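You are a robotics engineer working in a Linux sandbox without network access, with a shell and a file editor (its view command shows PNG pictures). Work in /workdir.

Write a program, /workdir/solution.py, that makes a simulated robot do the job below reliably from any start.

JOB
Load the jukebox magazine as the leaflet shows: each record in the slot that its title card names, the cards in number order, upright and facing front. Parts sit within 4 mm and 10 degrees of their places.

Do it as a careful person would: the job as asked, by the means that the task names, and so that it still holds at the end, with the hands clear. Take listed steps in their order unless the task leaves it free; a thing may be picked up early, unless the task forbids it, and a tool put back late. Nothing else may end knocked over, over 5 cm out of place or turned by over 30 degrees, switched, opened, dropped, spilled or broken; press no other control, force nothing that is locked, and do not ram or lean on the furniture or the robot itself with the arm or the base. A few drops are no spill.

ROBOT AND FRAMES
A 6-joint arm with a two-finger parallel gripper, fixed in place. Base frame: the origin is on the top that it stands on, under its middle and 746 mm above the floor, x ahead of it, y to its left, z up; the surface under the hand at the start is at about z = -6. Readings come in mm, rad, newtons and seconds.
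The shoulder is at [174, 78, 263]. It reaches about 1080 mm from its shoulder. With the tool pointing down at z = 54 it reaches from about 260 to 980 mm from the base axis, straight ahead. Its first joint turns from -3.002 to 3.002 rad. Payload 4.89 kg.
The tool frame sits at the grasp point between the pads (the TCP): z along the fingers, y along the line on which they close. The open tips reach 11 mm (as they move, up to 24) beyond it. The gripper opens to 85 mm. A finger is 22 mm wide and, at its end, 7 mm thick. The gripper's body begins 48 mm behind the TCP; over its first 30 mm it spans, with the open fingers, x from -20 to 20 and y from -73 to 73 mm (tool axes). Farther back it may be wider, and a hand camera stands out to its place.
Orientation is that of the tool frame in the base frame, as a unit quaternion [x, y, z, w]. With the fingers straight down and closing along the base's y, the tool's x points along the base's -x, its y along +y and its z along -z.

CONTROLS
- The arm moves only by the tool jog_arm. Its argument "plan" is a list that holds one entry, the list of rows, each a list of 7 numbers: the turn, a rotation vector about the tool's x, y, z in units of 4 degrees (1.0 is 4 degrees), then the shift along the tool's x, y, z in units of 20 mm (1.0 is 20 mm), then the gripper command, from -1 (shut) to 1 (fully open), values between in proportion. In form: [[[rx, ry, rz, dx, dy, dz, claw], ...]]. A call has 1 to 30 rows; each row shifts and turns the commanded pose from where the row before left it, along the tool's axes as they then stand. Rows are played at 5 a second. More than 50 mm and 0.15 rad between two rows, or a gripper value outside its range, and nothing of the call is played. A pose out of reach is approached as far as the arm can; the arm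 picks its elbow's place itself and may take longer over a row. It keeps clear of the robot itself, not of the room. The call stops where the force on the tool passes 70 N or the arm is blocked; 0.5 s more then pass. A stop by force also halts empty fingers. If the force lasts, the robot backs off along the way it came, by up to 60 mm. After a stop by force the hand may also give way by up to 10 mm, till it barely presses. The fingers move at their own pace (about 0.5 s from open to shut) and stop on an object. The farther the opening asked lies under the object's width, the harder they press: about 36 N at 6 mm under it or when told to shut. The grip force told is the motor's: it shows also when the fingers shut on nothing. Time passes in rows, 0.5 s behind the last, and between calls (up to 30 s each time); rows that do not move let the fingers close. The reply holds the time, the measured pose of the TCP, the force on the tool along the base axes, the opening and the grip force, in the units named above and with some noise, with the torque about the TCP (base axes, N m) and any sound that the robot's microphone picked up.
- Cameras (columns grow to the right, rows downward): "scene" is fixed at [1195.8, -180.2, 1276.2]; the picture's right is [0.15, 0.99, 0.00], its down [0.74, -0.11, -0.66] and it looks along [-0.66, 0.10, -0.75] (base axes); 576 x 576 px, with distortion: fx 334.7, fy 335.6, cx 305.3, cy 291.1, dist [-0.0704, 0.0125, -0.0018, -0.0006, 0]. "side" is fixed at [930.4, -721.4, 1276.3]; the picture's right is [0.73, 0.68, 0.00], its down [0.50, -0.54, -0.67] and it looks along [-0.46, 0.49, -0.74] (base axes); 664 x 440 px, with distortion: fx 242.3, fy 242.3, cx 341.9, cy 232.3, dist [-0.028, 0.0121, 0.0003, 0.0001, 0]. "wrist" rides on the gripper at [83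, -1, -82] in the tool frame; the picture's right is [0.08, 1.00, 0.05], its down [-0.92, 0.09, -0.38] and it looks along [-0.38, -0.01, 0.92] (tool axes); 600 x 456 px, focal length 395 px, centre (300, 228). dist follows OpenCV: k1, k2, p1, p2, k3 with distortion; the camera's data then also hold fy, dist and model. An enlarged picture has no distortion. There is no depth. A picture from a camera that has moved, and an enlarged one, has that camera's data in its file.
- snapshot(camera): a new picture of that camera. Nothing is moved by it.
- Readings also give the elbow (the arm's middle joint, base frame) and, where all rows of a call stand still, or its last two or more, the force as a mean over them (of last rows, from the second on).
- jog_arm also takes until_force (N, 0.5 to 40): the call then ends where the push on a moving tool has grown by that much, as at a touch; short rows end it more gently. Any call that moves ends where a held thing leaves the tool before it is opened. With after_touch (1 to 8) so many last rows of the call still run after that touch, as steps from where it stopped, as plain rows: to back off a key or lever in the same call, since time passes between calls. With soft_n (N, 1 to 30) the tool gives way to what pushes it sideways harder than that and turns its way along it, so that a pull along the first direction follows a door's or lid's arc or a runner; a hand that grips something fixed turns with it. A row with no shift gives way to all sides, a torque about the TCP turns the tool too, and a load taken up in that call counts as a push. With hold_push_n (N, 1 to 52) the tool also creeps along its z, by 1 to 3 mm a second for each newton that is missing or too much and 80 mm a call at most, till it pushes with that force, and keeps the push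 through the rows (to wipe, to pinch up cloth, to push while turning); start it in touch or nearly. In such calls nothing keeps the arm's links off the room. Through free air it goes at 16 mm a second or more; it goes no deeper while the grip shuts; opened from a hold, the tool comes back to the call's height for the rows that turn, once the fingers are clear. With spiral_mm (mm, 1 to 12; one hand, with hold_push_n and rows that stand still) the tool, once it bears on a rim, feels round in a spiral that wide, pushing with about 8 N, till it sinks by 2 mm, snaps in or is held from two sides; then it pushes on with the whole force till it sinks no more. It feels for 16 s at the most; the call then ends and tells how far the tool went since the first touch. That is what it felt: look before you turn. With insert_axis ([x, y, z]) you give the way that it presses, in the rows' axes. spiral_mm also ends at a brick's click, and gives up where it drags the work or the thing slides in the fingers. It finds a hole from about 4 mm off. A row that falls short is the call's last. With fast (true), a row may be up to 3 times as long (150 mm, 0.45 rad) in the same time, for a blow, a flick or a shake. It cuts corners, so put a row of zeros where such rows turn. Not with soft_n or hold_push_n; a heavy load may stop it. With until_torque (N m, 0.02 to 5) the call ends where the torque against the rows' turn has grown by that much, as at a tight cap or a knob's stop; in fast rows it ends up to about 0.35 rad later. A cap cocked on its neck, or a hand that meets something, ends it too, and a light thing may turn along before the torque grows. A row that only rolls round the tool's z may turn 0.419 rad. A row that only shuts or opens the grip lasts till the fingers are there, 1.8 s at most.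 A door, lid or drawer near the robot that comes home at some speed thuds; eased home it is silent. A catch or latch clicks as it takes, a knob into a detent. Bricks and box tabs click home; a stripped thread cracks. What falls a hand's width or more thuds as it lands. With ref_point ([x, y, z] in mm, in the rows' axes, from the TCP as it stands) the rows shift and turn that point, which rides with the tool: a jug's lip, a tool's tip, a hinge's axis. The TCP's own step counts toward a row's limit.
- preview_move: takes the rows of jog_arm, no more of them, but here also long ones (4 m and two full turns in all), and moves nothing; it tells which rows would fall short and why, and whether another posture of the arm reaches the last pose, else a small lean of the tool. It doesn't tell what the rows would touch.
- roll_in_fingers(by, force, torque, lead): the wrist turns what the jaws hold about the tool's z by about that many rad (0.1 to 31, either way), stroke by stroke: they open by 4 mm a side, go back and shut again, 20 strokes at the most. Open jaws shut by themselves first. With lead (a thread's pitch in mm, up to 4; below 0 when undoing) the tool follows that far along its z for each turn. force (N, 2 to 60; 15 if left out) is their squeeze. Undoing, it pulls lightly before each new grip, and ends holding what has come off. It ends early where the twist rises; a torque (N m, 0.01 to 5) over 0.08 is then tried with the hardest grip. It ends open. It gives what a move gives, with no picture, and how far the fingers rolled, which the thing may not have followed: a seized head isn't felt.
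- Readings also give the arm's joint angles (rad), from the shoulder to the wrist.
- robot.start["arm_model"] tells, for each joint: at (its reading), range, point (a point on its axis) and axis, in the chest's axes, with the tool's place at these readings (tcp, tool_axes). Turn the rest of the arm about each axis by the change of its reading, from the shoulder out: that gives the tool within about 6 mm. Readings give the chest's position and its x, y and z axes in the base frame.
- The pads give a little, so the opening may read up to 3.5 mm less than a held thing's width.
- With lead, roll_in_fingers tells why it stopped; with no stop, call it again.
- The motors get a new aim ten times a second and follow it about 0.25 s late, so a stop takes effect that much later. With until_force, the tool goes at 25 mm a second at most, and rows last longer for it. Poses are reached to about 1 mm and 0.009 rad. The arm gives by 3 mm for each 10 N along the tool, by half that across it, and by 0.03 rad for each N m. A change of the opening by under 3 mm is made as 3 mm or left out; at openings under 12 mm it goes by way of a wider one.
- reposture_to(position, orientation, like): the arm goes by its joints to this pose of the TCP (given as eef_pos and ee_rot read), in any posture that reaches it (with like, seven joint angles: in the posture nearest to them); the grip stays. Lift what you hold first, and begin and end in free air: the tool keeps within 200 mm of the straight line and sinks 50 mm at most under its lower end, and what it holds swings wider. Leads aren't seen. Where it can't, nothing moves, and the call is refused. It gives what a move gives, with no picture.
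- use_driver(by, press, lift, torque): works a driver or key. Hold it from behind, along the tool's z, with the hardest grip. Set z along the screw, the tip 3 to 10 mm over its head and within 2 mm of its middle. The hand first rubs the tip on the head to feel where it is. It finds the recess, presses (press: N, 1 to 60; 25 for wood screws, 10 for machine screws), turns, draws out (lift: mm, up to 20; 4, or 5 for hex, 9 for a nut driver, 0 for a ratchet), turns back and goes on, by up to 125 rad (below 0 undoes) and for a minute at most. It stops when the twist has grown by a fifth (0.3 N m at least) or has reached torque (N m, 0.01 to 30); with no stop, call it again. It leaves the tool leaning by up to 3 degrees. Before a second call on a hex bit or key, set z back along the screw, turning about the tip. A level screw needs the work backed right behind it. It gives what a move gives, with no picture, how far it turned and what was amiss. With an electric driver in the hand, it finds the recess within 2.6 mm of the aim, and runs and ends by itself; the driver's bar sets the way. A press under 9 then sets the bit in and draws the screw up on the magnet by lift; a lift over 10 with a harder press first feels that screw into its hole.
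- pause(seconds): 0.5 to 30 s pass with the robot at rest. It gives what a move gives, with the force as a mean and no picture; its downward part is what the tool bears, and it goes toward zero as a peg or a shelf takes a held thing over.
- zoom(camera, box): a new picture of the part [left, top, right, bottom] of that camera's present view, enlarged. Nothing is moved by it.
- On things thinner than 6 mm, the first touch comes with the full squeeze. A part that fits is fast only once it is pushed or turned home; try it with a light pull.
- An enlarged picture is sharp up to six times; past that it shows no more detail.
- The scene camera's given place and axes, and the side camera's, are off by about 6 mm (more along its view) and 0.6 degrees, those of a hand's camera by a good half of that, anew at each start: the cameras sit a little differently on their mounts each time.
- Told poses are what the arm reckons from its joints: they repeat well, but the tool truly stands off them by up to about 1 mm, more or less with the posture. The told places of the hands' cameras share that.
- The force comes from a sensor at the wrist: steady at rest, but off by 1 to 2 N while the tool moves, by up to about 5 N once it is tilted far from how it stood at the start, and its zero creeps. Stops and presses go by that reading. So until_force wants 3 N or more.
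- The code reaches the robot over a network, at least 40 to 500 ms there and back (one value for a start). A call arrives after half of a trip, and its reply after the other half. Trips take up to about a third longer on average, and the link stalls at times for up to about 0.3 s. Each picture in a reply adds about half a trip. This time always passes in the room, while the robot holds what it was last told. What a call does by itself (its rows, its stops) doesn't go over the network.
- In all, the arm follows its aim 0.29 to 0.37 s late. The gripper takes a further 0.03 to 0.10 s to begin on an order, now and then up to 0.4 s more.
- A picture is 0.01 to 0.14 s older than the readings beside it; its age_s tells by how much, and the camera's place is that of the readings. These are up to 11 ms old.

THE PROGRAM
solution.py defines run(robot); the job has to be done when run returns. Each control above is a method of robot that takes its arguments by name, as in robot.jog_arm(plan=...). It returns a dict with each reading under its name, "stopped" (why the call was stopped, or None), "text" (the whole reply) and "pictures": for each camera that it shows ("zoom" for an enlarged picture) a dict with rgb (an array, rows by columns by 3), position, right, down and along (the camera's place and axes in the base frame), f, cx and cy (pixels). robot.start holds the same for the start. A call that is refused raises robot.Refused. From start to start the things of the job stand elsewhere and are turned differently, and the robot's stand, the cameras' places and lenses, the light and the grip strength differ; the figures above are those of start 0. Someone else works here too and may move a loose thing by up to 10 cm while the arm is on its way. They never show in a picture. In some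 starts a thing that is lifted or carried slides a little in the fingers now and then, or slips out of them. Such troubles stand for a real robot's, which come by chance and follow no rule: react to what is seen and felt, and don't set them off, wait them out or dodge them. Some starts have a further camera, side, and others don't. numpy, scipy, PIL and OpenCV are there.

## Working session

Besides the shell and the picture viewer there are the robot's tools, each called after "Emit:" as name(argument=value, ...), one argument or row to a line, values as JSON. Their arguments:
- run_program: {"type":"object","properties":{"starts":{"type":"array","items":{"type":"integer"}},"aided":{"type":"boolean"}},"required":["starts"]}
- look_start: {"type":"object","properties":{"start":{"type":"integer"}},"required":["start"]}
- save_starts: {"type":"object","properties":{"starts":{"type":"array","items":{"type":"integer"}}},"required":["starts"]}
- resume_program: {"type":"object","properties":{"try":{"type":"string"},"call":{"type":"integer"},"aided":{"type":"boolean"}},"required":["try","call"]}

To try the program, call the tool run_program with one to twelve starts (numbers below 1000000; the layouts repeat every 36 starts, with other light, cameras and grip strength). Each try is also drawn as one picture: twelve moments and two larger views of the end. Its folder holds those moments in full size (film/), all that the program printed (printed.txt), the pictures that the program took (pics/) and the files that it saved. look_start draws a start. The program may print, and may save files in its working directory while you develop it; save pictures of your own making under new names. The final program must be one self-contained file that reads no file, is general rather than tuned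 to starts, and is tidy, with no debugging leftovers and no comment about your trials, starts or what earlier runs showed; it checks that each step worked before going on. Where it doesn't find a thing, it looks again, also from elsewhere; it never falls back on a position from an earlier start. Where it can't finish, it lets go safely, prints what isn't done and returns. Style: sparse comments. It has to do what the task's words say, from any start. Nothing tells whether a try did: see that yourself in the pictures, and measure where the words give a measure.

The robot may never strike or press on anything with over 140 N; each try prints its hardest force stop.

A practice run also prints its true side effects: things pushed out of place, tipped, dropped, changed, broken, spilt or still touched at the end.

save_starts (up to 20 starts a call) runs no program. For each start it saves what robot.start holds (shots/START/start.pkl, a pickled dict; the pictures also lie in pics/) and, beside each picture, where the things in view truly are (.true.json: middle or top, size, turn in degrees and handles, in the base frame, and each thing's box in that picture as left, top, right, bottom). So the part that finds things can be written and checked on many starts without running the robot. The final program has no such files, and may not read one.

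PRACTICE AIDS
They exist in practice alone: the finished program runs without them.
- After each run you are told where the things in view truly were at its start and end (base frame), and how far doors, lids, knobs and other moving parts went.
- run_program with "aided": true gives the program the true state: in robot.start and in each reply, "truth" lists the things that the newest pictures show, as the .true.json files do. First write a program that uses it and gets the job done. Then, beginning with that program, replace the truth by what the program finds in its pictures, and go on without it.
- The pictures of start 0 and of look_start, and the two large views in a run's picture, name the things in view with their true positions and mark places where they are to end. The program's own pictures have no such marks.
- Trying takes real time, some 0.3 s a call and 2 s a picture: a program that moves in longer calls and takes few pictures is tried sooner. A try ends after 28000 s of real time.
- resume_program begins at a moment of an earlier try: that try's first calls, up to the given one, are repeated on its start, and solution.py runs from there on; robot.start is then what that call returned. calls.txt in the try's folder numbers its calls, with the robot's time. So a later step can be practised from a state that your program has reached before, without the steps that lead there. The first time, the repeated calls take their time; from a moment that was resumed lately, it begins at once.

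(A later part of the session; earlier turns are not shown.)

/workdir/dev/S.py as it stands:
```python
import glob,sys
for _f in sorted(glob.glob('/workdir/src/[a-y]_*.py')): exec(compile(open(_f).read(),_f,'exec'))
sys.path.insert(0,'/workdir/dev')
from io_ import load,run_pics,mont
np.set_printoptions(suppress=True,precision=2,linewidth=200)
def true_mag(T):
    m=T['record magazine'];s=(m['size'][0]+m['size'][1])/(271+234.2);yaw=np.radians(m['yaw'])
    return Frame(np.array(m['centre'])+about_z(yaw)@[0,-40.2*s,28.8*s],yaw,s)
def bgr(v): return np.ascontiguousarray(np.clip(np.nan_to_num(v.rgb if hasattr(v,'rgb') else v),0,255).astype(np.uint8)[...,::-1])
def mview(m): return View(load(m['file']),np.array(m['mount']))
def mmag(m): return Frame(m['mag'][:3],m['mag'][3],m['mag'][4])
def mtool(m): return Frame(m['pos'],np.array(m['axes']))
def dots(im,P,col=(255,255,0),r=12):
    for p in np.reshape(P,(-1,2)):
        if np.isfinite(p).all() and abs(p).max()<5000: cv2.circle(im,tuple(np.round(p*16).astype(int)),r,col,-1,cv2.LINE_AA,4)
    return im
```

```bash
cd /workdir && cat src/m_arm.py src/k_room.py src/e_fall.py src/d_card.py
```

```text
TIP = 24.0  # how far the shut fingers reach beyond the TCP


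def tool_axes(head, pitch=0.0, roll=0.0):
    """Fingers down, with the camera toward head; pitch leans the wrist to the camera's side."""
    return Rot.from_euler('ZYX', [head, pitch, np.pi + roll]).as_matrix()


def face_grasp(part, x, z, lean=0.0):
    """Tool pose with the fingertips on the two faces of a part, at this point of it."""
    axes = part.axes @ tool_axes(0, lean)
    return Frame(part(x, 0, z) - TIP * axes[:, 2], axes)


class Arm:
    def __init__(self, robot):
        self.robot = robot
        self.claw, self.held_width = 1.0, 0.0
        self.pivot = np.array(robot.start['arm_model']['point'][0], float)
        self.read(robot.start)
        self.aim = self.pose

    def read(self, reply):
        self.pose = Frame(reply['eef_pos'], Rot.from_quat(reply['ee_rot']).as_matrix())
        self.force = np.array(reply.get('mean force', reply['contact_force']), float)
        self.width, self.stopped = reply['grip_width'], reply.get('stopped')
        if self.held_width and (self.width < 0.4 * self.held_width or 'left the tool' in str(self.stopped)):
            self.held_width, self.aim = 0.0, self.pose
            raise Trouble('it slipped out of the fingers')

    def easy_head(self, place):
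        """The heading at which the last joint is in the middle of its range."""
        d = place - self.pivot
        return np.pi + heading(d) - np.arcsin(min(1, 135 / np.hypot(d[0], d[1])))

    def coordinates(self, pose):
        head, pitch, roll = Rot.from_matrix(pose.axes * [1, -1, -1]).as_euler('ZYX')
        easy = self.easy_head(pose(0, 0, -242))
        return np.r_[pose.origin, easy + wrap(head - easy), pitch, roll]

    def path(self, stops, step, turn=0.12):
        """The poses from the present aim through the stops, and the rows that lead to them."""
        poses, here = [self.aim], self.coordinates(self.aim)
        for there in map(self.coordinates, stops):
            way = there - here
            count = int(np.ceil(max(np.linalg.norm(way[:3]) / step, np.linalg.norm(way[3:]) / turn, 1)))
            poses += [Frame(p[:3], tool_axes(*p[3:])) for p in np.linspace(here, there, count + 1)[1:]]
            here = there
        rows = [[*Rot.from_matrix(a.axes.T @ b.axes).as_rotvec(degrees=True) / 4, *a.local(b.origin) / 20, self.claw]
                for a, b in zip(poses, poses[1:])]
        return poses[1:], np.array(rows).tolist()

    def reaches(self, *stops):
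        return 'would fall short' not in self.robot.preview_move(plan=[self.path(stops, 300, 0.8)[1]])['text']

    def travel(self, *stops, step=45.0, **options):
        """Goes through the poses in straight lines; tells whether the last was reached."""
        poses, rows = self.path(stops, step)
        for first in range(0, len(rows), 30):
            reply = self.robot.jog_arm(plan=[rows[first:first + 30]], **options)
            self.aim = poses[first:first + 30][-1]
            self.read(reply)
            twist = Rot.from_matrix(self.aim.axes.T @ self.pose.axes).magnitude()
            if self.stopped or np.linalg.norm(self.pose.origin - self.aim.origin) > 5 or twist > 0.04:
                self.aim = self.pose
                return False
        return True

    def move(self, *stops, **options):
        if not self.travel(*stops, **options):
            raise Trouble(f'the arm did not get there ({self.stopped or "out of reach"})')

    def fly(self, pose):
        """Goes as near to a pose in free air as it can, swinging wide if the robot's own body is in the way."""
        if not self.travel(pose) and not self.stopped:
            wide = self.aim + 110 * unit((self.aim.origin - self.pivot) * [1, 1, 0])
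            self.travel(wide, Frame(wide.origin, pose.axes), pose)
        if self.stopped:
            raise Trouble(f'the arm was stopped ({self.stopped})')

    def rest(self):
        self.read(self.robot.pause(seconds=0.5))
        return self.force

    def settle(self):
        """Rests in free air and takes the arm's standing error into account from here on."""
        self.rest()
        twist = Rot.from_matrix(self.aim.axes.T @ self.pose.axes).as_rotvec()
        self.aim = Frame((self.aim.origin + self.pose.origin) / 2, self.aim.axes @ Rot.from_rotvec(twist / 2).as_matrix())
        return self.force

    def touch(self, limit, force=4):
        """Feels its way toward a pose until something is met."""
        if self.travel(limit, step=1.5, until_force=force) or not self.stopped:
            raise Trouble('nothing was felt where something should be')
        return self.pose

    def lower(self, seat, margin):
        """Lowers the held part until it bears within margin of its seat, stepping aside as a chamfer pushes it."""
        free = self.settle()
        for attempt in range(6):
            height = self.touch(seat + -8 * UP).origin[2]
            if height - seat.origin[2] < margin:
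                return True
            self.move(self.aim + -2.5 * UP)
            push = self.rest() - free
            if np.hypot(*push[:2]) > 1.0:
                seat += 0.8 * unit(push * [1, 1, 0])
            elif push[2] > 3:
                seat += (-1) ** attempt * (attempt + 1) * seat.axes[:, 1]
            else:
                continue
            self.move(seat.at_height(height + 3))
        return False

    def open(self, opening):
        self.claw, self.held_width = opening / 42.5 - 1, 0.0
        self.read(self.robot.jog_arm(plan=[[[0] * 6 + [self.claw]]]))

    def take(self, width):
        opening = max(width - 5, 0)
        self.open(opening)
        if not opening + 1 < self.width < width + 3:
            raise Trouble('the fingers did not close on it')
        self.held_width = self.width

    def withdraw(self):
        """Loosens the fingers and draws them back."""
        self.open(min(self.width + 7, 85))
        self.travel(self.aim + -30 * self.aim.axes[:, 2], step=6, until_force=20)


def boxes(frame, *extents):
    """Boxes given as (x0, x1, y0, y1, z0, z1) in a frame; each becomes its centre and three half edges."""
    extents = np.reshape(extents, (-1, 3, 2))
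    halves = frame.scale * np.ptp(extents, axis=2)[..., None] / 2 * frame.axes.T
    return np.concatenate([frame(extents.mean(2)).reshape(-1, 1, 3), halves], 1)


def clearance(some, others):
    """The smallest gap between two sets of boxes, negative where they overlap."""
    a, b = np.broadcast_arrays(some[:, None], others)
    edges = np.concatenate([a[..., 1:, :], b[..., 1:, :]], 2)
    across = np.cross(a[..., 1:, None, :], b[..., None, 1:, :]).reshape(a.shape[:2] + (9, 3))
    axes = unit(np.concatenate([edges, across], 2) + 1e-9).swapaxes(2, 3)
    return (abs((a - b)[..., :1, :] @ axes)[:, :, 0] - abs(edges @ axes).sum(2)).max(2).min()


def tip_reach(opening):
    """How far the fingertips reach beyond the TCP."""
    return np.sqrt(57 ** 2 - (opening / 2 - 5) ** 2) - 33


def hand_boxes(pose, opening):
    y, z = opening / 2, tip_reach(opening)
    finger = np.array([(-11, 11, y, y + 6.5, z - 7, z), (-11, 11, y, y + 13.5, z - 38, z - 7),
                       (-13.5, 13.5, y, y + 32, z - 52, z - 38), (-13.5, 13.5, y, 52 + y / 2, -48, z - 52),
                       (-13.5, 13.5, 0, 64 + y / 5, -78, -48)])
    body = [(-20, 20, -38, 38, -190, -48), (-58, 40, -32, 32, -190, -82), (40, 106, -16, 16, -118, -76), (-60, 60, -60, 60, -300, -190)]
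    return boxes(pose, *finger, *finger * [1, 1, -1, -1, 1, 1], *body)


def record_boxes(frame):
    turns = Rot.from_rotvec(grid(0, np.arange(4) * np.pi / 4, 0)).as_matrix()
    return np.vstack([boxes(Frame(frame.origin, frame.axes @ turn, frame.scale), (-87, 87, -1, 1, -36, 36)) for turn in turns])


def card_box(frame, shrink=0.0):
    return boxes(frame, np.outer(np.maximum(CARD / 2 - shrink, 0.1), [-1, 1]))


def magazine_boxes(frame):
    return boxes(frame, (-136, 136, -77, 158, -60, -54), (-134, 134, -72, -66, -54, -44), (-134, 134, -66, -60, -54, -39),
                 (-134, 134, -32, -26, -54, -20), (-134, 134, -26, -20, -54, -15), (-128, 128, -13, 3, -54, -12),
                 (-128, 128, -7, 4, -12, 2), (-131, 131, 15, 156, -54, 4))


# The holder's frame lies on the table amid its slots, which are listed from the front.
HOLDER_SLOTS = [(x, y) for y in (-55, 0, 55) for x in (52, -52)]


def holder_boxes(frame):
    walls = [(x - 45, x + 45, y + front, y + front + 6.5, 6, top) for x, y in HOLDER_SLOTS for front, top in ((-6.5, 15), (0, 20))]
    return boxes(frame, (-108, 108, -79, 79, 0, 6), *walls)


def rack_boxes(frame):
    return boxes(frame, (-100, 100, -124, 124, 0, 6), *[(y / 4 - 66, y / 4 + 66, y - 7, y + 7, 6, 45) for y in range(-100, 101, 40)])


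def vividness(view, colour):
    """Saturation of the pixels that have about this hue, as a share of the colour's own."""
    def saturation(rgb):
        return np.ptp(rgb, axis=-1) / (rgb.max(-1) + 15)

    rgb = cv2.GaussianBlur(view.rgb, (0, 0), 0.8)
    near = np.clip(3 - abs(wrap(hue(rgb) - hue(colour))) * saturation(colour) / 0.085, 0, 1)
    return (near * np.clip(saturation(rgb) / saturation(colour) - 0.35, 0, 0.75)).astype(np.float32)


def search_card(views, colour, table, scale, allowed):
    """Scored frames, best first, of a card of this colour lying any way up at an allowed place."""
    images, rng = [vividness(view, colour) for view in views], np.random.default_rng(0)
    tints = [np.dstack([image, tint(cv2.GaussianBlur(view.rgb, (0, 0), 1))]) for view, image in zip(views, images)]
    whites = [whiteness(view) for view in views]
    rim = np.vstack([grid(np.linspace(-34, 34, 5), 0, [19, -19]).reshape(-1, 3), grid([40, -40], 0, [16, 13, -12, -16]).reshape(-1, 3)])
    outward, label = np.trunc(rim / [40, 1, 19]), grid([-15, 0, 15], 0, [10, -10]).reshape(-1, 3)

    def score(centres, turns, gap):
        def placed(points, step):
            return centres[:, None] + scale * np.stack([points - step, points + step])[:, None] @ turns.swapaxes(1, 2)

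        rims, labels, total = placed(rim, gap * outward), placed(label, label * [0, 0, 0.3]), 0
        for view, image, white in zip(views, tints, whites):
            inside, outside = view.sample(rims, image)
            step, vivid = inside - outside, np.minimum(inside[..., 0] / 0.35, 1)
            edge = np.clip(np.linalg.norm(step[..., 1:], axis=-1) / 0.2 - 0.3, 0, 1)
            total += np.nan_to_num(vivid * (0.2 + 0.4 * edge) + 0.4 * np.clip(step[..., 0] / 0.2, -0.5, 1)).mean(1)
            lighter = np.nan_to_num(np.clip(np.subtract(*view.sample(labels, white)) / 0.4, 0, 1))
            total += 0.4 * np.sqrt(lighter[:, ::2].mean(1) * lighter[:, 1::2].mean(1)) * np.nan_to_num(vivid).mean(1)
        return total / len(views) - 0.02 * np.maximum(table - rims[0, ..., 2].min(1), 0)

    centres = []
    for view, image in zip(views, images):
        weights = image.astype(float).ravel() ** 3 + 1e-9
        rows, columns = np.unravel_index(rng.choice(image.size, 12000, p=weights / weights.sum()), image.shape)
        centres.append(view.on_plane(np.column_stack([columns, rows]), np.outer(table + 70 * rng.random(12000) ** 2, UP)))
    centres = np.vstack(centres)
    centres = centres[allowed(centres)]
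    if len(centres) < 10:
        return []
    turns = Rot.from_euler('ZYX', rng.laplace([0, 0, np.pi / 2], [9, 0.35, 0.6], centres.shape)).as_matrix()
    scores = score(centres, turns, 4.5)
    for count, brood, gap, stride in [(400, 10, 4.5, 8), (120, 25, 4, 5), (40, 60, 2.5, 2.5), (16, 100, 1.6, 1.5)]:
        keep = np.argsort(-scores)[:count]
        centres, turns = centres[keep], turns[keep]
        for _ in range(9):
            steps = rng.normal(0, stride, (len(keep), brood, 6)) * np.linspace(0, 1, brood)[:, None]
            steps = steps.reshape(-1, 6)
            centres = np.repeat(centres, brood, 0) + steps[:, :3]
            turns = np.repeat(turns, brood, 0) @ Rot.from_rotvec(steps[:, 3:] / [18, 35, 35]).as_matrix()
            scores = score(centres, turns, gap)
            best = scores.reshape(-1, brood).argmax(1) + brood * np.arange(len(keep))
            centres, turns, scores = centres[best], turns[best], scores[best]
    return [(scores[i], Frame(centres[i], turns[i], scale)) for i in np.argsort(-scores)]


def flipped(frame):
    """The four frames that give a card the same outline."""
    return [Frame(frame.origin, frame.axes * signs, frame.scale) for signs in ([1, 1, 1], [-1, 1, -1], [1, -1, -1], [-1, -1, 1])]


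def fit_card(views, frame):
    """Refines a card's frame; gives its edge support, the frame, and whether its print was seen."""
    flips, whites = flipped(frame), [whiteness(view) for view in views]
    facing = np.array([[-unit(flip.local(view.eye))[1] for view in views] for flip in flips])
    prints = np.array([[print_support(view, white, np.zeros(3), flip) for view, white in zip(views, whites)] for flip in flips])
    prints = (prints * (facing > 0.2)).max(1)
    printed = prints.max() > 0.5
    outline = CARD_EDGES if printed else CARD_EDGES.part(CARD_EDGES.thickness > 0)
    frame = flips[prints.argmax() if printed else facing.sum(1).argmin()]
    frame, support = fit_outline(views, outline, frame, [5, 5, 5, 0.3, 0.2, 0.2], (2, 1.5, 1, 1))
    return support, frame, printed

CARD = np.array([80.0, 3.0, 38.0])
CARD_HEIGHT = -33.3
FACE = -CARD[1] / 2


def card_outline():
    """The card's rim, then the edges of the number box and title label printed on its face."""
    xs, zs = np.linspace(-1, 1, 21), np.linspace(-1, 1, 9)
    lines = [(grid(37 * xs, 0, 19 * side), [0, 0, side], CARD[1]) for side in (1, -1)]
    lines += [(grid(40 * side, 0, 16 * zs), [side, 0, 0], CARD[1]) for side in (1, -1)]
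    lines += [(grid(35 * xs, FACE, z), [0, 0, 1], 0) for z in (11.1, -9.1)]
    lines += [(grid(x, FACE, 1 + 8 * zs), [1, 0, 0], 0) for x in (-37.3, -19.3, 37.3)]
    points, normals, thickness = zip(*lines)
    counts = [len(line) for line in points]
    return Outline(np.vstack(points), np.repeat(normals, counts, 0), np.repeat(thickness, counts))


CARD_EDGES = card_outline()
CARD_STANDING = CARD_EDGES.part((CARD_EDGES.points[:, 2] > -3) | (CARD_EDGES.thickness == 0))
CARD_BAND = grid(np.linspace(-35, 35, 8), FACE, 15.5)
CARD_LABEL = grid(np.linspace(-15, 34, 5), FACE, [-6, 8]).reshape(-1, 3)
CARD_BOX = grid([-35.5, -21.5], FACE, [-5, 7]).reshape(-1, 3)


def whiteness(view):
    return np.log(cv2.GaussianBlur(view.rgb.min(2), (0, 0), 1) + 15)


def print_support(view, white, centres, turned):
    """How well a light label stands out from the number box and the coloured band at these places."""
    label, band, box = (np.sort(view.sample(centres[..., None, :] + turned(points), white), -1)
                        for points in (CARD_LABEL, CARD_BAND, CARD_BOX))
    contrast = np.minimum(label[..., 2] - band[..., -2], label[..., 2] - box[..., -2])
    return np.nan_to_num(np.clip(contrast / 0.5, -1, 1))


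def find_cards(view, centres, yaws, scale, count):
    """Scored frames of upright cards that face the camera from among these places."""
    field, white = edge_field(view, 1.2), whiteness(view)
    centres, outline, found = centres.reshape(-1, 3), CARD_STANDING.part(slice(None, None, 2)), []
    for yaw in yaws:
        turned = Frame(np.zeros(3), yaw, scale)
        score = print_support(view, white, centres, turned)
        likely = np.argsort(-score)[:600]
        points = centres[likely, None] + turned(outline.points)
        score = score[likely] / 2 + edge_support(view, field, points, turned(outline.tangents)).mean(1)
        found += [(s, centre, yaw) for s, centre in zip(score, centres[likely])]
    cards = []
    for score, centre, yaw in sorted(found, key=lambda entry: -entry[0]):
        if score < 0.3 or len(cards) == count:
            break
        if all((abs(card.local(centre)[:2]) > [70, 25]).any() for card, _ in cards):
            cards.append((Frame(centre, yaw, scale), score))
    return cards


def card_colour(views, card):
    return np.nanmedian([view.sample(card(CARD_BAND)) for view in views], axis=(0, 1))


def strip_figures(view, magazine):
    """The strip's ten numbers, each at a few sizes, as patterns for reading the cards."""
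    slope = np.array([[1, 0, 0], [0, 0, 0], unit([0, 12, 18.9])])
    patch = grid(np.arange(-7.5, 7.5, 0.4), 0, np.arange(-8.4, 8.4, 0.4))
    sizes = [(1.06, 1.12, 1.18)] * 9 + [(0.81, 0.86, 0.91)]
    return [[np.nan_to_num(-view.sample(magazine(mark + (patch / size - [0, 0, 10.3]) @ slope))[..., 0]) for size in some]
            for mark, some in zip(MARKS, sizes)]


def number_scores(views, card, figures):
    box = card(grid(np.arange(-38.5, -18, 0.4), FACE, np.arange(-11, 13, 0.4)))
    patches = [np.nan_to_num(view.sample(box)[..., 1]) for view in views]
    return np.array([max(cv2.matchTemplate(patch, figure, cv2.TM_CCOEFF_NORMED).max() for figure in sizes for patch in patches)
                     for sizes in figures])
```

```bash
cd /workdir && cat src/b_mag.py src/c_rec.py; cat dev/wrap.py dev/expE.py dev/ed.py dev/lg.sh dev/lr.sh
```

```text
# The magazine's frame lies amid the ten red marks of its number strip: x from slot 1 to 10, y to the back.
SLOT_PITCH = 24.0
MARKS = grid((np.arange(10) - 4.5) * SLOT_PITCH, 0, 0)
MARK_HEIGHT = 60.0
POCKETS = [(x, y, z) for y, z in ((-26.0, -7.6), (-66.0, -31.5)) for x in (-88, 0, 88)]


def guess_magazine(view):
    """Score and frame of the best place where a dark block lies behind a light strip and grey rails."""
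    cell, found = 4.0, []
    light = cv2.GaussianBlur(np.log(view.rgb.max(2) + 20), (0, 0), 1)
    middle = view.on_plane(np.array(view.rgb.shape[1::-1]) / 2, (MARK_HEIGHT - 5) * UP)
    steps = np.arange(-480, 480, cell)
    cells = grid(steps, steps, 0)
    for yaw in np.radians(np.arange(0, 360, 2)):
        points = Frame(middle, yaw)(cells)
        plan = view.sample(points, light)
        inside = np.isfinite(plan).astype(np.float32)
        plan = np.nan_to_num(plan)

        def means(xs, y, width, depth):
            size = (round(depth / cell) | 1, round(width / cell) | 1)
            share = cv2.blur(inside, size)
            mean = cv2.blur(plan, size) / np.where(share > 0.3, share, np.nan)
            return np.array([np.roll(mean, (-round(x / cell), -round(y / cell)), (0, 1)) for x in xs])

        xs = np.linspace(-104, 104, 5)
        near, far, rails = means(xs, 44, 48, 56), means(xs, 112, 48, 56), means(xs, -36, 48, 32)
        strip, gap = means(xs, -4, 48, 4), means(xs, 12, 48, 8)
        beside, behind = means((-152, 152), 80, 24, 100), means(xs, 192, 48, 24)
        score = sum(np.nan_to_num(np.clip(step / full, -1, 1)).mean(0) for step, full in (
            (strip - gap, 1.2), (strip - rails, 0.4), (rails - near, 0.4), (behind - far, 0.8),
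            (beside - near[::4], 1.2), (0.3 - abs(near - far), 0.3)))
        best = np.unravel_index(score.argmax(), score.shape)
        found.append((score[best] / 6, Frame(points[best], yaw)))
    return max(found, key=lambda entry: entry[0])


def red_spots(view, distance):
    """Middles of the small red spots that touch something light."""
    mm = view.f / distance
    red = np.log((view.rgb[..., 0] + 25) / (view.rgb[..., 1] + 25))
    red = cv2.GaussianBlur(red, (0, 0), 0.5 * mm)
    disc = cv2.getStructuringElement(cv2.MORPH_ELLIPSE, (int(8 * mm) | 1,) * 2)
    red -= cv2.morphologyEx(red, cv2.MORPH_OPEN, disc)
    spots, reach = [], int(4 * mm) + 1
    for v, u in np.argwhere((red == cv2.dilate(red, disc)) & (red > 0.13)):
        patch = red[max(v - reach, 0):v + reach + 1, max(u - reach, 0):u + reach + 1] - 0.5 * red[v, u]
        if patch.shape == (2 * reach + 1,) * 2:
            parts = ndimage.label(patch > 0)[0]
            spot = parts == parts[reach, reach]
            if spot.sum() == spot[1:-1, 1:-1].sum():
                spots.append(np.add(ndimage.center_of_mass(patch * spot)[::-1], (u - reach, v - reach)))
    return np.reshape(spots, (-1, 2))


def match_marks(view, guess, reach, turn, needed):
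    """Pixels of the ten marks (NaN where unseen) for a magazine near the guess, or None."""
    spots = red_spots(view, view.f * view.pixel_size(guess.origin))
    places = guess.local(view.on_plane(spots, guess.origin))[:, :2] @ [1, 1j]
    near = (abs(places.real) < 130 + reach) & (abs(places.imag) < 130 * turn + reach)
    spots, places = spots[near], places[near]
    best, best_score = None, 0
    for place in places:
        for step in np.concatenate([(places - place) / n for n in range(1, 10)]):
            if abs(abs(step) / SLOT_PITCH - 1) > 0.14 or abs(np.angle(step)) > turn:
                continue
            for first in range(11 - needed):
                row = place + step * (np.arange(10) - first)
                gaps = abs(row[:, None] - places)
                hit = gaps.min(1) < 1.6
                shift = abs((row - MARKS[:, 0])[hit].mean())
                score = hit.sum() - 0.1 * gaps.min(1)[hit].mean() - 0.005 * shift
                if hit.sum() >= needed and shift < reach and score > best_score:
                    best, best_score = np.where(hit[:, None], spots[gaps.argmin(1)], np.nan), score
    return best


def calibrate(sightings, guess, table):
    """The magazine's frame, the camera's mount and the misfit (mm), from the marks seen in several views."""

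    def magazine(x):
        return Frame([x[0], x[1], table + MARK_HEIGHT * x[3]], x[2], x[3])

    def misfit(x):
        marks, errors = magazine(x)(MARKS), [x[4:7] / 20, x[7:] / 0.04]
        for view, pixels in sightings:
            view.remount(x[4:])
            errors.append(np.nan_to_num(view.project(marks) - pixels).ravel() * view.pixel_size(guess.origin))
        return np.concatenate(errors)

    x = least_squares(misfit, np.r_[guess.origin[:2], guess.yaw, guess.scale, np.zeros(6)], x_scale='jac').x
    x = least_squares(misfit, x, loss='soft_l1', f_scale=0.3, x_scale='jac').x
    return magazine(x), x[4:], np.sqrt(np.mean(misfit(x) ** 2))


def refit_magazine(view, pixels, old):
    seen = np.isfinite(pixels[:, 0])
    places, xs = old.local(view.on_plane(pixels[seen], old.origin)), MARKS[seen, 0]
    turn = heading((xs - xs.mean()) @ places)
    if abs(turn) * np.ptp(xs) < 1:
        turn *= (np.ptp(xs) / 300) ** 2
    new = Frame(old(places.mean(0)), old.yaw + turn, old.scale)
    return Frame(new(-xs.mean(), 0, 0), new.axes, old.scale)


class Outline:
    """Edge of a flat part in its own frame (x along it, y through it, z up), with outward normals."""

    def __init__(self, points, normals, thickness):
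        self.points, self.normals = points, normals
        self.thickness = np.broadcast_to(thickness, len(points))
        self.tangents = np.cross(normals, [0, 1, 0])

    def part(self, keep):
        return Outline(self.points[keep], self.normals[keep], self.thickness[keep])

    def silhouette(self, frame, view):
        sight = frame.local(view.eye) - self.points
        side = -np.sign(sight[:, 1] * (sight * self.normals).sum(1))
        return self.points + np.outer(side * self.thickness, [0, 0.5, 0])


RECORD_RADIUS = 87.0
RECORD_HEIGHT = 41.0


def record_outline(angles):
    normals = np.column_stack([np.sin(angles), 0 * angles, np.cos(angles)])
    return Outline(RECORD_RADIUS * normals, normals, 2.0)


RECORD_TOP = record_outline(np.linspace(-1.5, 1.5, 61))


def tint(rgb):
    """Colour in which shading counts for little."""
    logs = np.log(rgb + 15)
    return logs - 0.7 * logs.mean(-1, keepdims=True)


def hue(rgb):
    r, g, b = np.moveaxis(rgb, -1, 0)
    return np.arctan2(np.sqrt(3) * (g - b), 2 * r - g - b)


def edge_field(view, blur):
    """Colour edges as vectors of their doubled angle, about 1 long where they are clear."""
    gy, gx = np.gradient(cv2.GaussianBlur(tint(view.rgb), (0, 0), 1), axis=(0, 1))
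    field = np.dstack([(gx * gx - gy * gy).sum(2), (2 * gx * gy).sum(2)])
    return cv2.GaussianBlur(field / ((gx * gx + gy * gy).sum(2, keepdims=True) + 0.003), (0, 0), blur)


def edge_support(view, field, points, tangents):
    pixels = view.project(points)
    du, dv = np.moveaxis(unit(view.project(points + tangents) - pixels), -1, 0)
    a, b = np.moveaxis(np.nan_to_num(view.at(pixels, field)), -1, 0)
    return a * (dv * dv - du * du) - b * 2 * du * dv


def fit_outline(views, outline, frame, slack, reaches=(4, 2.5, 1.5, 1.5)):
    """Pulls a part's frame onto the colour edges; slack bounds its shift (mm) and turn (rad) per axis.

    Gives the frame and the share of the outline that lies on edges.
    """
    images = [tint(cv2.GaussianBlur(view.rgb, (0, 0), 0.7)) for view in views]

    def moved(x):
        return Frame(frame.origin + frame.axes @ x[:3], frame.axes @ Rot.from_rotvec(x[3:]).as_matrix(), frame.scale)

    def edges(view, image, now, reach):
        points, mm = outline.silhouette(now, view), 1 / view.pixel_size(now.origin)
        pixels = view.project(now(points))
        across = unit(view.project(now(points + outline.tangents)) - pixels)[:, ::-1] * [1, -1]
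        steps = np.arange(-reach * mm - 2, reach * mm + 2, 0.25)
        line = pixels[:, None] + steps[:, None] * across[:, None]
        strength, slope = (np.linalg.norm(np.nan_to_num(p[:, 6:] - p[:, :-6]), axis=2) for p in (view.at(line, image), view.at(line)))
        steps = steps[3:-3]
        near = steps[(strength * np.exp(-0.5 * (steps / steps[0]) ** 2)).argmax(1)]
        weights = slope ** 2 * (abs(steps - near[:, None]) < 2) + 1e-9
        found = pixels + across * ((weights @ steps) / weights.sum(1))[:, None]
        clear = strength.max(1) > 0.05
        return view, points[clear], found[clear], across[clear] / mm

    def gaps(x):
        return np.concatenate([((v.project(moved(x)(p).reshape(-1, 3)) - q) * n).sum(1) for v, p, q, n in seen])

    x = np.zeros(6)
    for reach in reaches:
        seen = [edges(view, image, moved(x), reach) for view, image in zip(views, images)]
        for _ in range(3):
            weights = 1 / np.hypot(1, gaps(x) / (0.25 * reach))
            x = least_squares(lambda x: np.r_[gaps(x) * weights, x / slack], x, x_scale=slack).x
    return moved(x), (abs(gaps(x)) < 0.8).sum() / len(outline.points) / len(views)


def find_records(views, magazine):
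    """Frames of the records that stand side by side, faces to the front, left of the magazine."""
    fields = [edge_field(view, 1.5 / view.pixel_size(magazine(-270, 20, 100))) for view in views]
    arc = record_outline(np.linspace(-1.3, 1.3, 11))
    centres = magazine(grid(np.arange(-380, -170, 3.0), np.arange(-220, 260, 2.5), RECORD_HEIGHT))
    best = 0, []
    for yaw in magazine.yaw + np.radians(np.arange(-39, 40, 3)):
        turned = Frame(np.zeros(3), yaw, magazine.scale)
        points = centres[:, :, None] + turned(arc.points)
        score = sum(edge_support(v, f, points, turned(arc.tangents)).mean(2) for v, f in zip(views, fields))
        total, frames = 0, []
        for _ in range(6):
            centre = centres[np.unravel_index(score.argmax(), score.shape)]
            total += score.max()
            frames.append(Frame(centre, yaw, magazine.scale))
            score[abs(frames[-1].local(centres)[..., 1]) < 30] = 0
        best = max(best, (total, frames), key=lambda entry: entry[0])
    return [fit_outline(views, RECORD_TOP, frame, [5, 5, 2, 0.01, 1e-4, 0.05]) for frame in best[1]]


def record_colour(views, frame):
    view = max(views, key=lambda view: abs(unit(frame.local(view.eye))[1]))
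    return np.nanmedian(view.sample(frame(0.96 * RECORD_TOP.points[15:-15])), axis=0)



# ---- development wrapper: logging only ----
import builtins, json, sys, traceback
np.set_printoptions(suppress=True, precision=1, linewidth=220)
class G: T = {}; meta = []; clock = 0; job = None
def log(*a):
    with open('log.txt', 'a') as f: builtins.print('%6.1f' % G.clock, *a, file=f)
def print(*a):
    log('PRINT', *a)
def callers():
    out, f = [], sys._getframe(2)
    while f:
        n = f.f_code.co_name
        if f.f_globals is globals() and n not in ('inner', 'run', 'call', 'picture', 'look', '<listcomp>'): out.append(n)
        f = f.f_back
    return '/'.join(out[::-1])
def tname(p): return p.name.replace('card', 'title card')
def tmag():
    m = G.T.get('record magazine')
    if not m: return G.job.magazine
    s = (m['size'][0] + m['size'][1]) / (271 + 234.2); yaw = np.radians(m['yaw'])
    if G.job.magazine is not None and abs(wrap(G.job.magazine.yaw - yaw)) < 0.015: yaw = G.job.magazine.yaw
    return Frame(np.array(m['centre']) + about_z(yaw) @ [0, -40.2 * s, 28.3 * s], yaw, s)
class Spy:
    def __init__(self, robot):
        self._r = robot; self.start = {k: v for k, v in robot.start.items() if k != 'truth'}; self.Refused = robot.Refused
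        self._note(robot.start)
    def _note(self, r):
        G.clock = r.get('clock', G.clock)
        for t in r.get('truth', []):
            o = G.T.get(t['name'])
            if o and ('magazine' in t['name']) and np.linalg.norm(np.subtract(o['centre'], t['centre'])) > 1.8: log('MOVED', t['name'], o['centre'], t['centre'])
            G.T[t['name']] = t
    def __getattr__(self, name):
        def call(**k):
            r = getattr(self._r, name)(**k); self._note(r)
            if name in ('zoom', 'snapshot'):
                j = G.job; M = j.magazine
                G.meta.append(dict(tag=callers(), part=getattr(G, 'part', ''), pos=j.arm.pose.origin.tolist(), axes=j.arm.pose.axes.tolist(), truth=dict(G.T), mount=j.eyes.mount.tolist(), table=j.table,
                                   mag=M and [*M.origin, M.yaw, M.scale], holder=j.holder and [*j.holder.origin, j.holder.yaw, j.holder.scale], grip=getattr(getattr(G, 'p', None), 'grip', None), parts={str(p.name): [p.colour.tolist(), p.frame.origin.tolist(), p.frame.axes.tolist(), p.home.origin.tolist(), p.home.axes.tolist()] for p in j.records + j.cards}))
            if r.get('stopped') and 'until_force' not in k: log('STOP', callers(), r['stopped'])
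            for l in r['text'].split('\n'):
                if name == 'jog_arm' and not l.startswith(('clock', 'eef', 'ee_', 'contact_force:', 'ft_', 'grip_', 'joint', 'elbow', 'chest', 'mean f', 'stop')) and 'as much as was asked' not in l: log('NOTE', l)
            return {k: v for k, v in r.items() if k != 'truth'}
        return call
def hook(owner, name, after, before=None):
    d = owner if isinstance(owner, dict) else None
    if (name not in d) if d else not hasattr(owner, name): return
    f = d[name] if d else getattr(owner, name)
    def inner(*a, **k):
        if before: before(*a, **k)
        r = f(*a, **k)
        try: after(r, *a, **k)
        except Exception as e: log('hook failed', name, repr(e))
        return r
    if d: d[name] = inner
    else: setattr(owner, name, inner)
def true_of(p):
    t = G.T.get(tname(p))
    return t and (np.array(t['centre']), t['tilt'], t['yaw'])
def state(p):
    t, M = true_of(p), tmag()
    return t and f'true {M.local(t[0]) - p.place.origin} tilt {t[1]} yaw {np.degrees(wrap(np.radians(t[2]) - M.yaw)):.0f}'
def where(p):
    t, M = true_of(p), tmag()
    return t and f'at {M.local(t[0])} home{p.home.local(t[0])} tilt {t[1]} yaw {np.degrees(wrap(np.radians(t[2]) - M.yaw)):.0f}'
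def setpart(j, p, *a, **k): G.part = p.name; G.p = p
def inhand():
    t = true_of(G.p)
    return t and f'inhand {G.job.arm.pose.local(t[0])} tilt {t[1]}'
g = globals()
hook(g, 'guess_magazine', lambda r, v: log('guess %.2f' % r[0], r[1].origin))
hook(g, 'calibrate', lambda r, *a: log('calib', tmag().local(r[0].origin) if 'record magazine' in G.T else '', 's %.3f' % r[0].scale, r[1][:3], np.degrees(r[1][3:]), 'rms %.2f' % r[2], 'table %.1f' % a[2], G.T.get('record magazine', {}).get('foot_top_z')))
hook(g, 'refit_magazine', lambda r, v, p, o: log('  refit', callers().split('/')[0], np.isfinite(p[:, 0]).sum(), o.local(r.origin)[:2], '%.2f' % np.degrees(r.yaw - o.yaw)))
def _fit(r, *a, **k): G.support = r[1]
hook(g, 'fit_outline', _fit)
def _survey(parts):
    for p in parts:
        t = true_of(p); log('found', p.name, p.number, t and p.frame.local(t[0]), p.colour)
hook(Site, 'survey_cards', lambda r, j: _survey(j.cards))
hook(Site, 'survey_records', lambda r, j: _survey(j.records))
hook(g, 'load', lambda *a: None, lambda j, p: (setpart(j, p), p.done or log('LOAD', p.name)))
def _check(r, j, p, *a):
    s = j.seat(p); log('CHECK', p.name, p.done, 'sup %.2f' % G.support, (p.frame.origin - s.origin) @ j.magazine.axes, Rot.from_matrix(s.axes.T @ p.frame.axes).as_rotvec(degrees=True), state(p))
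for _n in ('check_record', 'check_card'): hook(Site, _n, _check)
def _located(r, j, p):
    t = true_of(p); log('LOCATED', p.name, 'printed' * int(p.printed), 'done' * int(p.done), 'H', j.holder.local(p.frame.origin), 'up', (p.frame.axes[2] * 10), 'err', t and p.frame.origin - t[0], where(p))
for _n in ('locate_record', 'locate_card'): hook(Site, _n, _located)
hook(Site, 'inspect_card', lambda r, j, c, spot: log('  inspect', j.holder.local(spot)[:2], '%.2f' % r[0]))
def _held(r, j, v, c, f):
    t = true_of(c); log('  held', r[:2], 'true', t and f.local(t[0]), t and t[1]); G.meta[-1]['held'] = [f.origin.tolist(), f.axes.tolist()]
hook(CardLoader, 'end_offset', _held)
hook(CardLoader, 'choose', lambda r, j, c, gs: callers().endswith('prop') or log('  chose', r and ([i for i, x in enumerate(gs) if x is r][0], len(gs)), r and np.degrees(j.arm.coordinates(r.pose)[3:] - [j.bench.yaw, 0, 0]), r and '%.0f' % r.opening, r and r.grip and np.array(r.grip)))
for _n in ('lay', 'stand', 'drag', 'regrip'): hook(CardLoader, _n, lambda *a: None, lambda *a, n=_n: log(' ', n.upper()))
hook(CardLoader, 'set_down', lambda r, j, c, f: (j.eyes.picture(), log('  over', true_of(c) and (c.frame.local(true_of(c)[0]), G.T[tname(c)]['foot_top_z']))))
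hook(Site, 'follow_magazine', lambda r, *a: r or log('  NOT FOLLOWED', callers()))
def _lower(j, seat, *a): G.seat = seat
hook(Arm, 'lower', lambda r, a, seat, *k: log('  lowered', r, (a.pose.origin - seat.origin) @ G.job.magazine.axes, inhand()), _lower)
hook(Arm, 'rest', lambda r, a: callers().endswith('lower') and log('  press', (a.pose.origin - G.seat.origin) @ G.job.magazine.axes, (r - G.free) @ G.job.magazine.axes))
hook(Arm, 'settle', lambda r, a: setattr(G, 'free', r))
hook(Arm, 'take', lambda r, a, w: log('  took', a.width, '%.1f' % w, a.force, inhand()))
hook(Site, '__init__', lambda r, j, robot: None, lambda j, robot: setattr(G, 'job', j))
_run = run
def run(robot):
    try: _run(Spy(robot))
    except Exception: log('CRASH', traceback.format_exc())
    for p in G.job.records + G.job.cards:
        if p.place is not None: log('FINAL', p.name, p.done, state(p))
    json.dump(G.meta, open('meta.json', 'w'))

# deliberate drops of cards while they are carried
TRIES = 9
_insert = CardLoader.insert
def insert(self, card):
    if not hasattr(G, 'rng'): G.rng = np.random.default_rng(int(abs(self.site.magazine.origin[0]) * 10) + SEED); G.victims = list(G.rng.permutation(6)[:NDROP])
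    k = self.parts.index(card)
    if k in G.victims:
        G.victims.remove(k); G.fuse = int(G.rng.integers(*ROWS))
    _insert(self, card)
CardLoader.insert = insert
G.fuse = None
_get = Spy.__getattr__
def _jog(self, plan, **k):
    call = _get(self, 'jog_arm')
    if G.fuse is None or not G.job.arm.held_width:
        G.fuse = None
        return call(plan=plan, **k)
    if G.fuse >= len(plan[0]):
        G.fuse -= len(plan[0])
        return call(plan=plan, **k)
    rows = [r[:6] + [r[6] if i < G.fuse else -0.7] for i, r in enumerate(plan[0][:G.fuse + 3])]
    call(plan=[rows]); r = call(plan=[[[0] * 6 + [-1]]]); log('DROPPED', G.fuse, len(plan[0])); G.fuse = None
    return r
Spy.jog_arm = _jog
SEED, NDROP, ROWS = 0, 2, (2, 14)
def sub(f, a, b, n=1):
    s=open(f).read(); assert s.count(a)>=1, (f,a); open(f,'w').write(s.replace(a,b) if n==0 else s.replace(a,b,n))
def between(f, a, b, new):
    s=open(f).read(); i=s.index(a); j=s.index(b,i) if b else len(s); open(f,'w').write(s[:i]+new+s[j:])
A,B,C,D,F,K,M,P,Q=['/workdir/src/'+n+'.py' for n in 'a_head b_mag c_rec d_card e_fall k_room m_arm p_site q_job'.split()]
#!/bin/bash
# compact log from the first card on (ALL=1 for everything)
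f=/workdir/runs/$1/log.txt
( [ -n "$ALL" ] && cat $f || sed -n '/LOAD red card\|LOAD .* card/,$p' $f ) | grep -vE "refit|found|guess|calib|chose None|inspect|press|lowered True|CHECK [a-z]+ record True|FINAL [a-z]+ [a-z]+ True" | sed -E 's/ +/ /g; s/home\[[^]]*\]//; s/\[ /[/g; s/\. /  /g; s/ +/ /g; s/^ ?([0-9]+)\.[0-9]/\1/; s/out of reach, approached as far as the arm can/OOR/' | cut -c1-${2:-150}
#!/bin/bash
# only the episodes with trouble
for d in "$@"; do echo "== $d"; ALL=1 /workdir/dev/lg.sh $d ${W:-135} | awk '/LOAD/{if(k)printf "%s",b; b=""; k=0} /PRINT|STOP|CRASH|MOVED|False|LOCATED/{k=1} !/NOTE OOR|slipped|^ |LOAD/{ if($0~/CHECK.*True/){ if(!c[$3 $4]++) b=b $0 "\n"} else if(k) b=b $0 "\n"} END{if(k)printf "%s",b}' | sed -E 's/ at \[[^]]*\]//; s/ None$//; s/ card//'; done
```

View /workdir/start0/pics/000_scene.png

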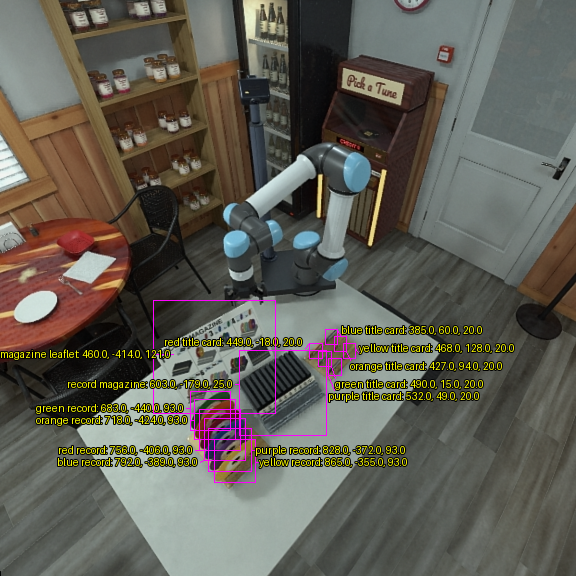

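```bash
cd /workdir && cat dev/off.py dev/t12.py; for s in 0 1 3 12; do echo "== $s"; grep -n "CHECK" runs/018_start$s/log.txt | grep -E "record" | tail -7 | cut -c1-170; done
```

```text
exec(open('/workdir/dev/S.py').read())
import json,re,time
def site_from(d,m):
    j=Site.__new__(Site); a=j.arm=Arm.__new__(Arm); j.eyes=None
    a.pivot=np.array([174,78,263.]); a.pose=a.aim=mtool(m); a.claw=0;a.width=37;a.held_width=0; a.reaches=lambda *s:True
    j.magazine=mmag(m); h=m['holder']; j.holder=Frame(h[:3],h[3],h[4]); j.table=m['table']; j.records=[];j.cards=[]
    nums=dict(re.findall(r'found (\w+ \w+) (\d+)',open(d+'/log.txt').read()))
    for n,p in m['parts'].items():
        q=Part(n,Frame(p[3],np.array(p[4]),h[4]),np.array(p[0])); q.frame=Frame(p[1],np.array(p[2]),h[4]); q.number=int(nums[n])
        (j.cards if 'card' in n else j.records).append(q)
    for c,r,p in zip(j.cards,j.records,POCKETS): c.place=Frame(p,0.); r.place=Frame(MARKS[c.number-1]+[0,85.8,41],-np.pi/2)
    j.rack=Frame(np.mean([r.home.origin for r in j.records],0),j.holder.axes,h[4]).at_height(j.table)
    return j
import pickle
AM=pickle.load(open(sorted(glob.glob('/workdir/shots/*/start.pkl'))[0],'rb'))['arm_model']
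_i=[0,1,3,4,5,6]; _at=np.array(AM['at'])[_i]; _pt=np.array(AM['point'])[_i]+[0,0,263]; _ax=np.array(AM['axis'])[_i]; _rg=np.array(AM['range'])[_i]
def fk(q):
    p=np.array(AM['tcp'])+[0,0,263]; R=np.array(AM['tool_axes']).T
    Ts=Rot.from_rotvec(_ax*(q-_at)[:,None]).as_matrix()
    for k in range(5,-1,-1): p=_pt[k]+Ts[k]@(p-_pt[k]); R=Ts[k]@R
    return p,R
def ik(arm,pose):
    c=arm.coordinates(pose); e=arm.easy_head(pose(0,0,-242))
    q0=np.clip([wrap(e-np.pi),0.5,1.2,1.7,1.57,-(c[3]-e)],_rg[:,0]+.01,_rg[:,1]-.01)
    def f(q): p,R=fk(q); return np.r_[p-pose.origin,200*(R-pose.axes).ravel()]
    r=least_squares(f,q0,bounds=_rg.T,max_nfev=40); return r.x,np.linalg.norm(r.fun)
def site_true(T):
    j=Site.__new__(Site); a=j.arm=Arm.__new__(Arm); j.eyes=None; a.pivot=np.array([60,0,0.]); a.claw=0;a.width=37;a.held_width=0
    a.reaches=lambda *s:all(ik(a,p)[1]<1 for p in s)
    j.magazine=true_mag(T); s=j.magazine.scale; j.table=j.magazine.origin[2]-60*s; j.records=[];j.cards=[]
    yaw=np.radians(T['red title card']['yaw'])
    for n,k,p in zip('red yellow green blue orange purple'.split(),(1,3,4,6,8,10),POCKETS):
        c=Part(n+' card',Frame(T[n+' title card']['centre'],yaw,s),None); r=Part(n+' record',Frame(T[n+' record']['centre'],yaw,s),None)
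        c.place=Frame(p,0.); r.place=Frame(MARKS[k-1]+[0,85.8,41],-np.pi/2); r.frame=j.seat(r); j.cards.append(c); j.records.append(r); c.number=r.number=k
    j.holder,j.rack=[Frame(np.mean([r.home.origin for r in P],0),yaw,s).at_height(j.table) for P in (j.cards,j.records)]
    return j
# offline: what does fetch plan for every located card of these runs
exec(open('/workdir/dev/off.py').read())
class Stop(Exception): pass
def plan(j,c):
    L=CardLoader(j); a=j.arm; out=[]; a.fly=lambda p:None; a.held_width=0; t0=time.time()
    def ang(p): return np.round(np.degrees(wrap(a.coordinates(p)[3:]-[L.bench.yaw,0,0]))).astype(int).tolist()
    def grab(card,grasps):
        g=L.choose(card,grasps)
        if g is None: return False
        out.append('grab %s %s'%(ang(g.pose),g.grip and np.round(g.grip,1).tolist())); a.pose=g.pose+(0 if g.grip else 3)*g.way; a.aim=a.pose; a.width=g.width; card.grip=g.grip; return True
    def glide(card,goal): out.append('to %s %s'%(j.magazine.local(goal.origin).round().tolist(),ang(goal)))
    def travel(p,**k):
        if 'hold_push_n' in k: out.append('drag %s'%((p.origin-a.down.origin)@j.holder.axes).round().tolist())
    def touch(p,*k): a.down=p; return p
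    L.grab=grab; L.glide=glide; L.regrip=lambda c:out.append('regrip'); a.open=a.move=lambda *k:None; a.settle=lambda:0; a.travel=travel; a.touch=touch
    try: L.fetch(c)
    except Trouble as e: out.append(repr(e))
    return ' '.join(out)+' %.0fs'%(time.time()-t0)
if __name__=='__main__':
  for d in sys.argv[1:]:
    seen=[]
    for m in run_pics(d):
        if m['tag'].endswith('locate_card/see_magazine'):
            j=site_from(d,m); j.arm.pivot=np.array([60,0,0.]); c=next(c for c in j.cards if c.name==m['part']); c.printed=c.frame.axes[2,1]<0.3
            if c.name in seen: continue
            seen.append(c.name)
            print(d[-7:],c.name[:4],j.holder.local(c.frame.origin).round(),(c.frame.axes[2]*10).round(),plan(j,c))
== 0
55: 303.7 CHECK purple record True sup 0.89 [ 1.6 -1.   0. ] [-0.2 -0.  -0. ] true [ 0.7 -0.5  0.2] tilt 89 yaw -90
326:1521.7 CHECK red record False sup 0.90 [-1.9  0.6 -0. ] [ 0. -0.  0.] true [0.4 0.4 0.2] tilt 90 yaw -90
333:1564.8 CHECK yellow record True sup 0.79 [-2.4 -0.3 -0. ] [0.  0.  0.2] true [-2.3  0.5  0.2] tilt 92 yaw -90
335:1568.2 CHECK green record True sup 0.72 [ 5.  -1.6  0. ] [-0.2 -0.  -0. ] true [2.5 0.2 0.2] tilt 88 yaw -90
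337:1571.5 CHECK blue record True sup 0.93 [-0.5  0.4  0. ] [ 0.  -0.  -0.1] true [-0.2  0.3  0.2] tilt 90 yaw -90
339:1574.7 CHECK orange record True sup 0.93 [-0.6  0.7  0. ] [-0.  0.  0.] true [-0.6  0.3  0.2] tilt 90 yaw -90
341:1578.0 CHECK purple record True sup 0.62 [ 5.1 -3.4  0. ] [-0.3 -0.  -0.1] true [ 2.2 -0.2  0.2] tilt 88 yaw -90
== 1
55: 294.3 CHECK purple record True sup 0.87 [ 1.4 -0.   0. ] [-0.2  0.  -0. ] true [ 0.9  0.2 -0.5] tilt 89 yaw -91
492:1417.8 CHECK red record True sup 0.82 [ 1.1 -0.1 -0. ] [-0.   0.   0.3] true [ 0.7  0.3 -0.5] tilt 90 yaw -91
496:1420.8 CHECK yellow record True sup 0.67 [ 2.6 -0.4 -0. ] [0.  0.  0.1] true [-0.   0.1 -0.5] tilt 90 yaw -90
500:1423.9 CHECK green record True sup 1.00 [ 0.4 -0.9 -0. ] [ 0.  -0.   0.2] true [ 0.7  0.3 -0.5] tilt 90 yaw -91
504:1427.0 CHECK blue record True sup 0.95 [ 0.1 -0.5 -0. ] [-0.  0.  0.] true [ 0.1  0.1 -0.5] tilt 90 yaw -91
508:1430.0 CHECK orange record True sup 0.93 [ 0.2 -0.4  0. ] [-0.1 -0.  -0. ] true [ 0.2  0.5 -0.5] tilt 90 yaw -91
512:1433.1 CHECK purple record True sup 0.61 [ 5.1 -3.6 -0. ] [-0.2 -0.  -0. ] true [ 2.3  0.1 -0.5] tilt 88 yaw -91
== 3
54: 300.2 CHECK purple record True sup 0.97 [ 1.3 -0.2  0. ] [-0.2 -0.  -0.1] true [0.5 0.5 0.4] tilt 90 yaw 91
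380:1939.9 CHECK red record False sup 0.67 [ 1.8 -0.5  0. ] [-0.1  0.  -0.1] true [ 2.3 -1.4  0.4] tilt 88 yaw -89
386:1968.7 CHECK yellow record True sup 0.62 [ 2.5 -0.5 -0. ] [-0.   0.   0.1] true [-0.4 -1.3  0.4] tilt 90 yaw -90
388:1971.9 CHECK green record True sup 0.75 [-5.9  1.7 -0. ] [ 0.2 -0.   0. ] true [-2.7 -1.   0.4] tilt 92 yaw -89
390:1975.2 CHECK blue record True sup 0.98 [-0.1  1.2  0. ] [-0.1 -0.  -0.1] true [ 0.3 -0.7  0.4] tilt 90 yaw -89
392:1978.4 CHECK orange record True sup 0.70 [-5.7  2.2 -0. ] [ 0.3 -0.  -0. ] true [-3.4  0.1  0.4] tilt 88 yaw 91
394:1981.8 CHECK purple record True sup 0.98 [0.1 0.6 0. ] [-0.1 -0.  -0. ] true [-0.4  0.3  0.4] tilt 90 yaw 91
== 12
54: 304.6 CHECK purple record True sup 0.97 [ 1.9 -0.2  0. ] [-0.3 -0.  -0. ] true [ 0.7 -0.3  0.5] tilt 89 yaw -90
168: 911.1 CHECK red record True sup 0.87 [-0.5 -0.1 -0. ] [-0.1  0.   0.1] true [-0.4 -0.5  0.5] tilt 90 yaw -90
170: 914.6 CHECK yellow record True sup 0.56 [ 3.2 -1.7  0. ] [-0.  -0.  -0.1] true [ 1.  -0.4  0.5] tilt 91 yaw 90
172: 918.1 CHECK green record True sup 1.00 [ 0.7  0.1 -0. ] [ 0.  -0.   0.1] true [ 0.3 -0.8  0.5] tilt 90 yaw 90
174: 921.6 CHECK blue record True sup 0.90 [ 3.  -0.7  0. ] [-0.2 -0.  -0.1] true [ 1.6 -0.7 -0.5] tilt 89 yaw -90
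176: 925.0 CHECK orange record True sup 0.95 [ 2.4 -0.3  0. ] [-0.3 -0.  -0.1] true [ 1.2 -0.5  0.5] tilt 89 yaw -90
178: 928.5 CHECK purple record True sup 0.93 [1.8 0.1 0. ] [-0.3 -0.  -0. ] true [ 0.7 -0.3 -0.5] tilt 89 yaw -90
```

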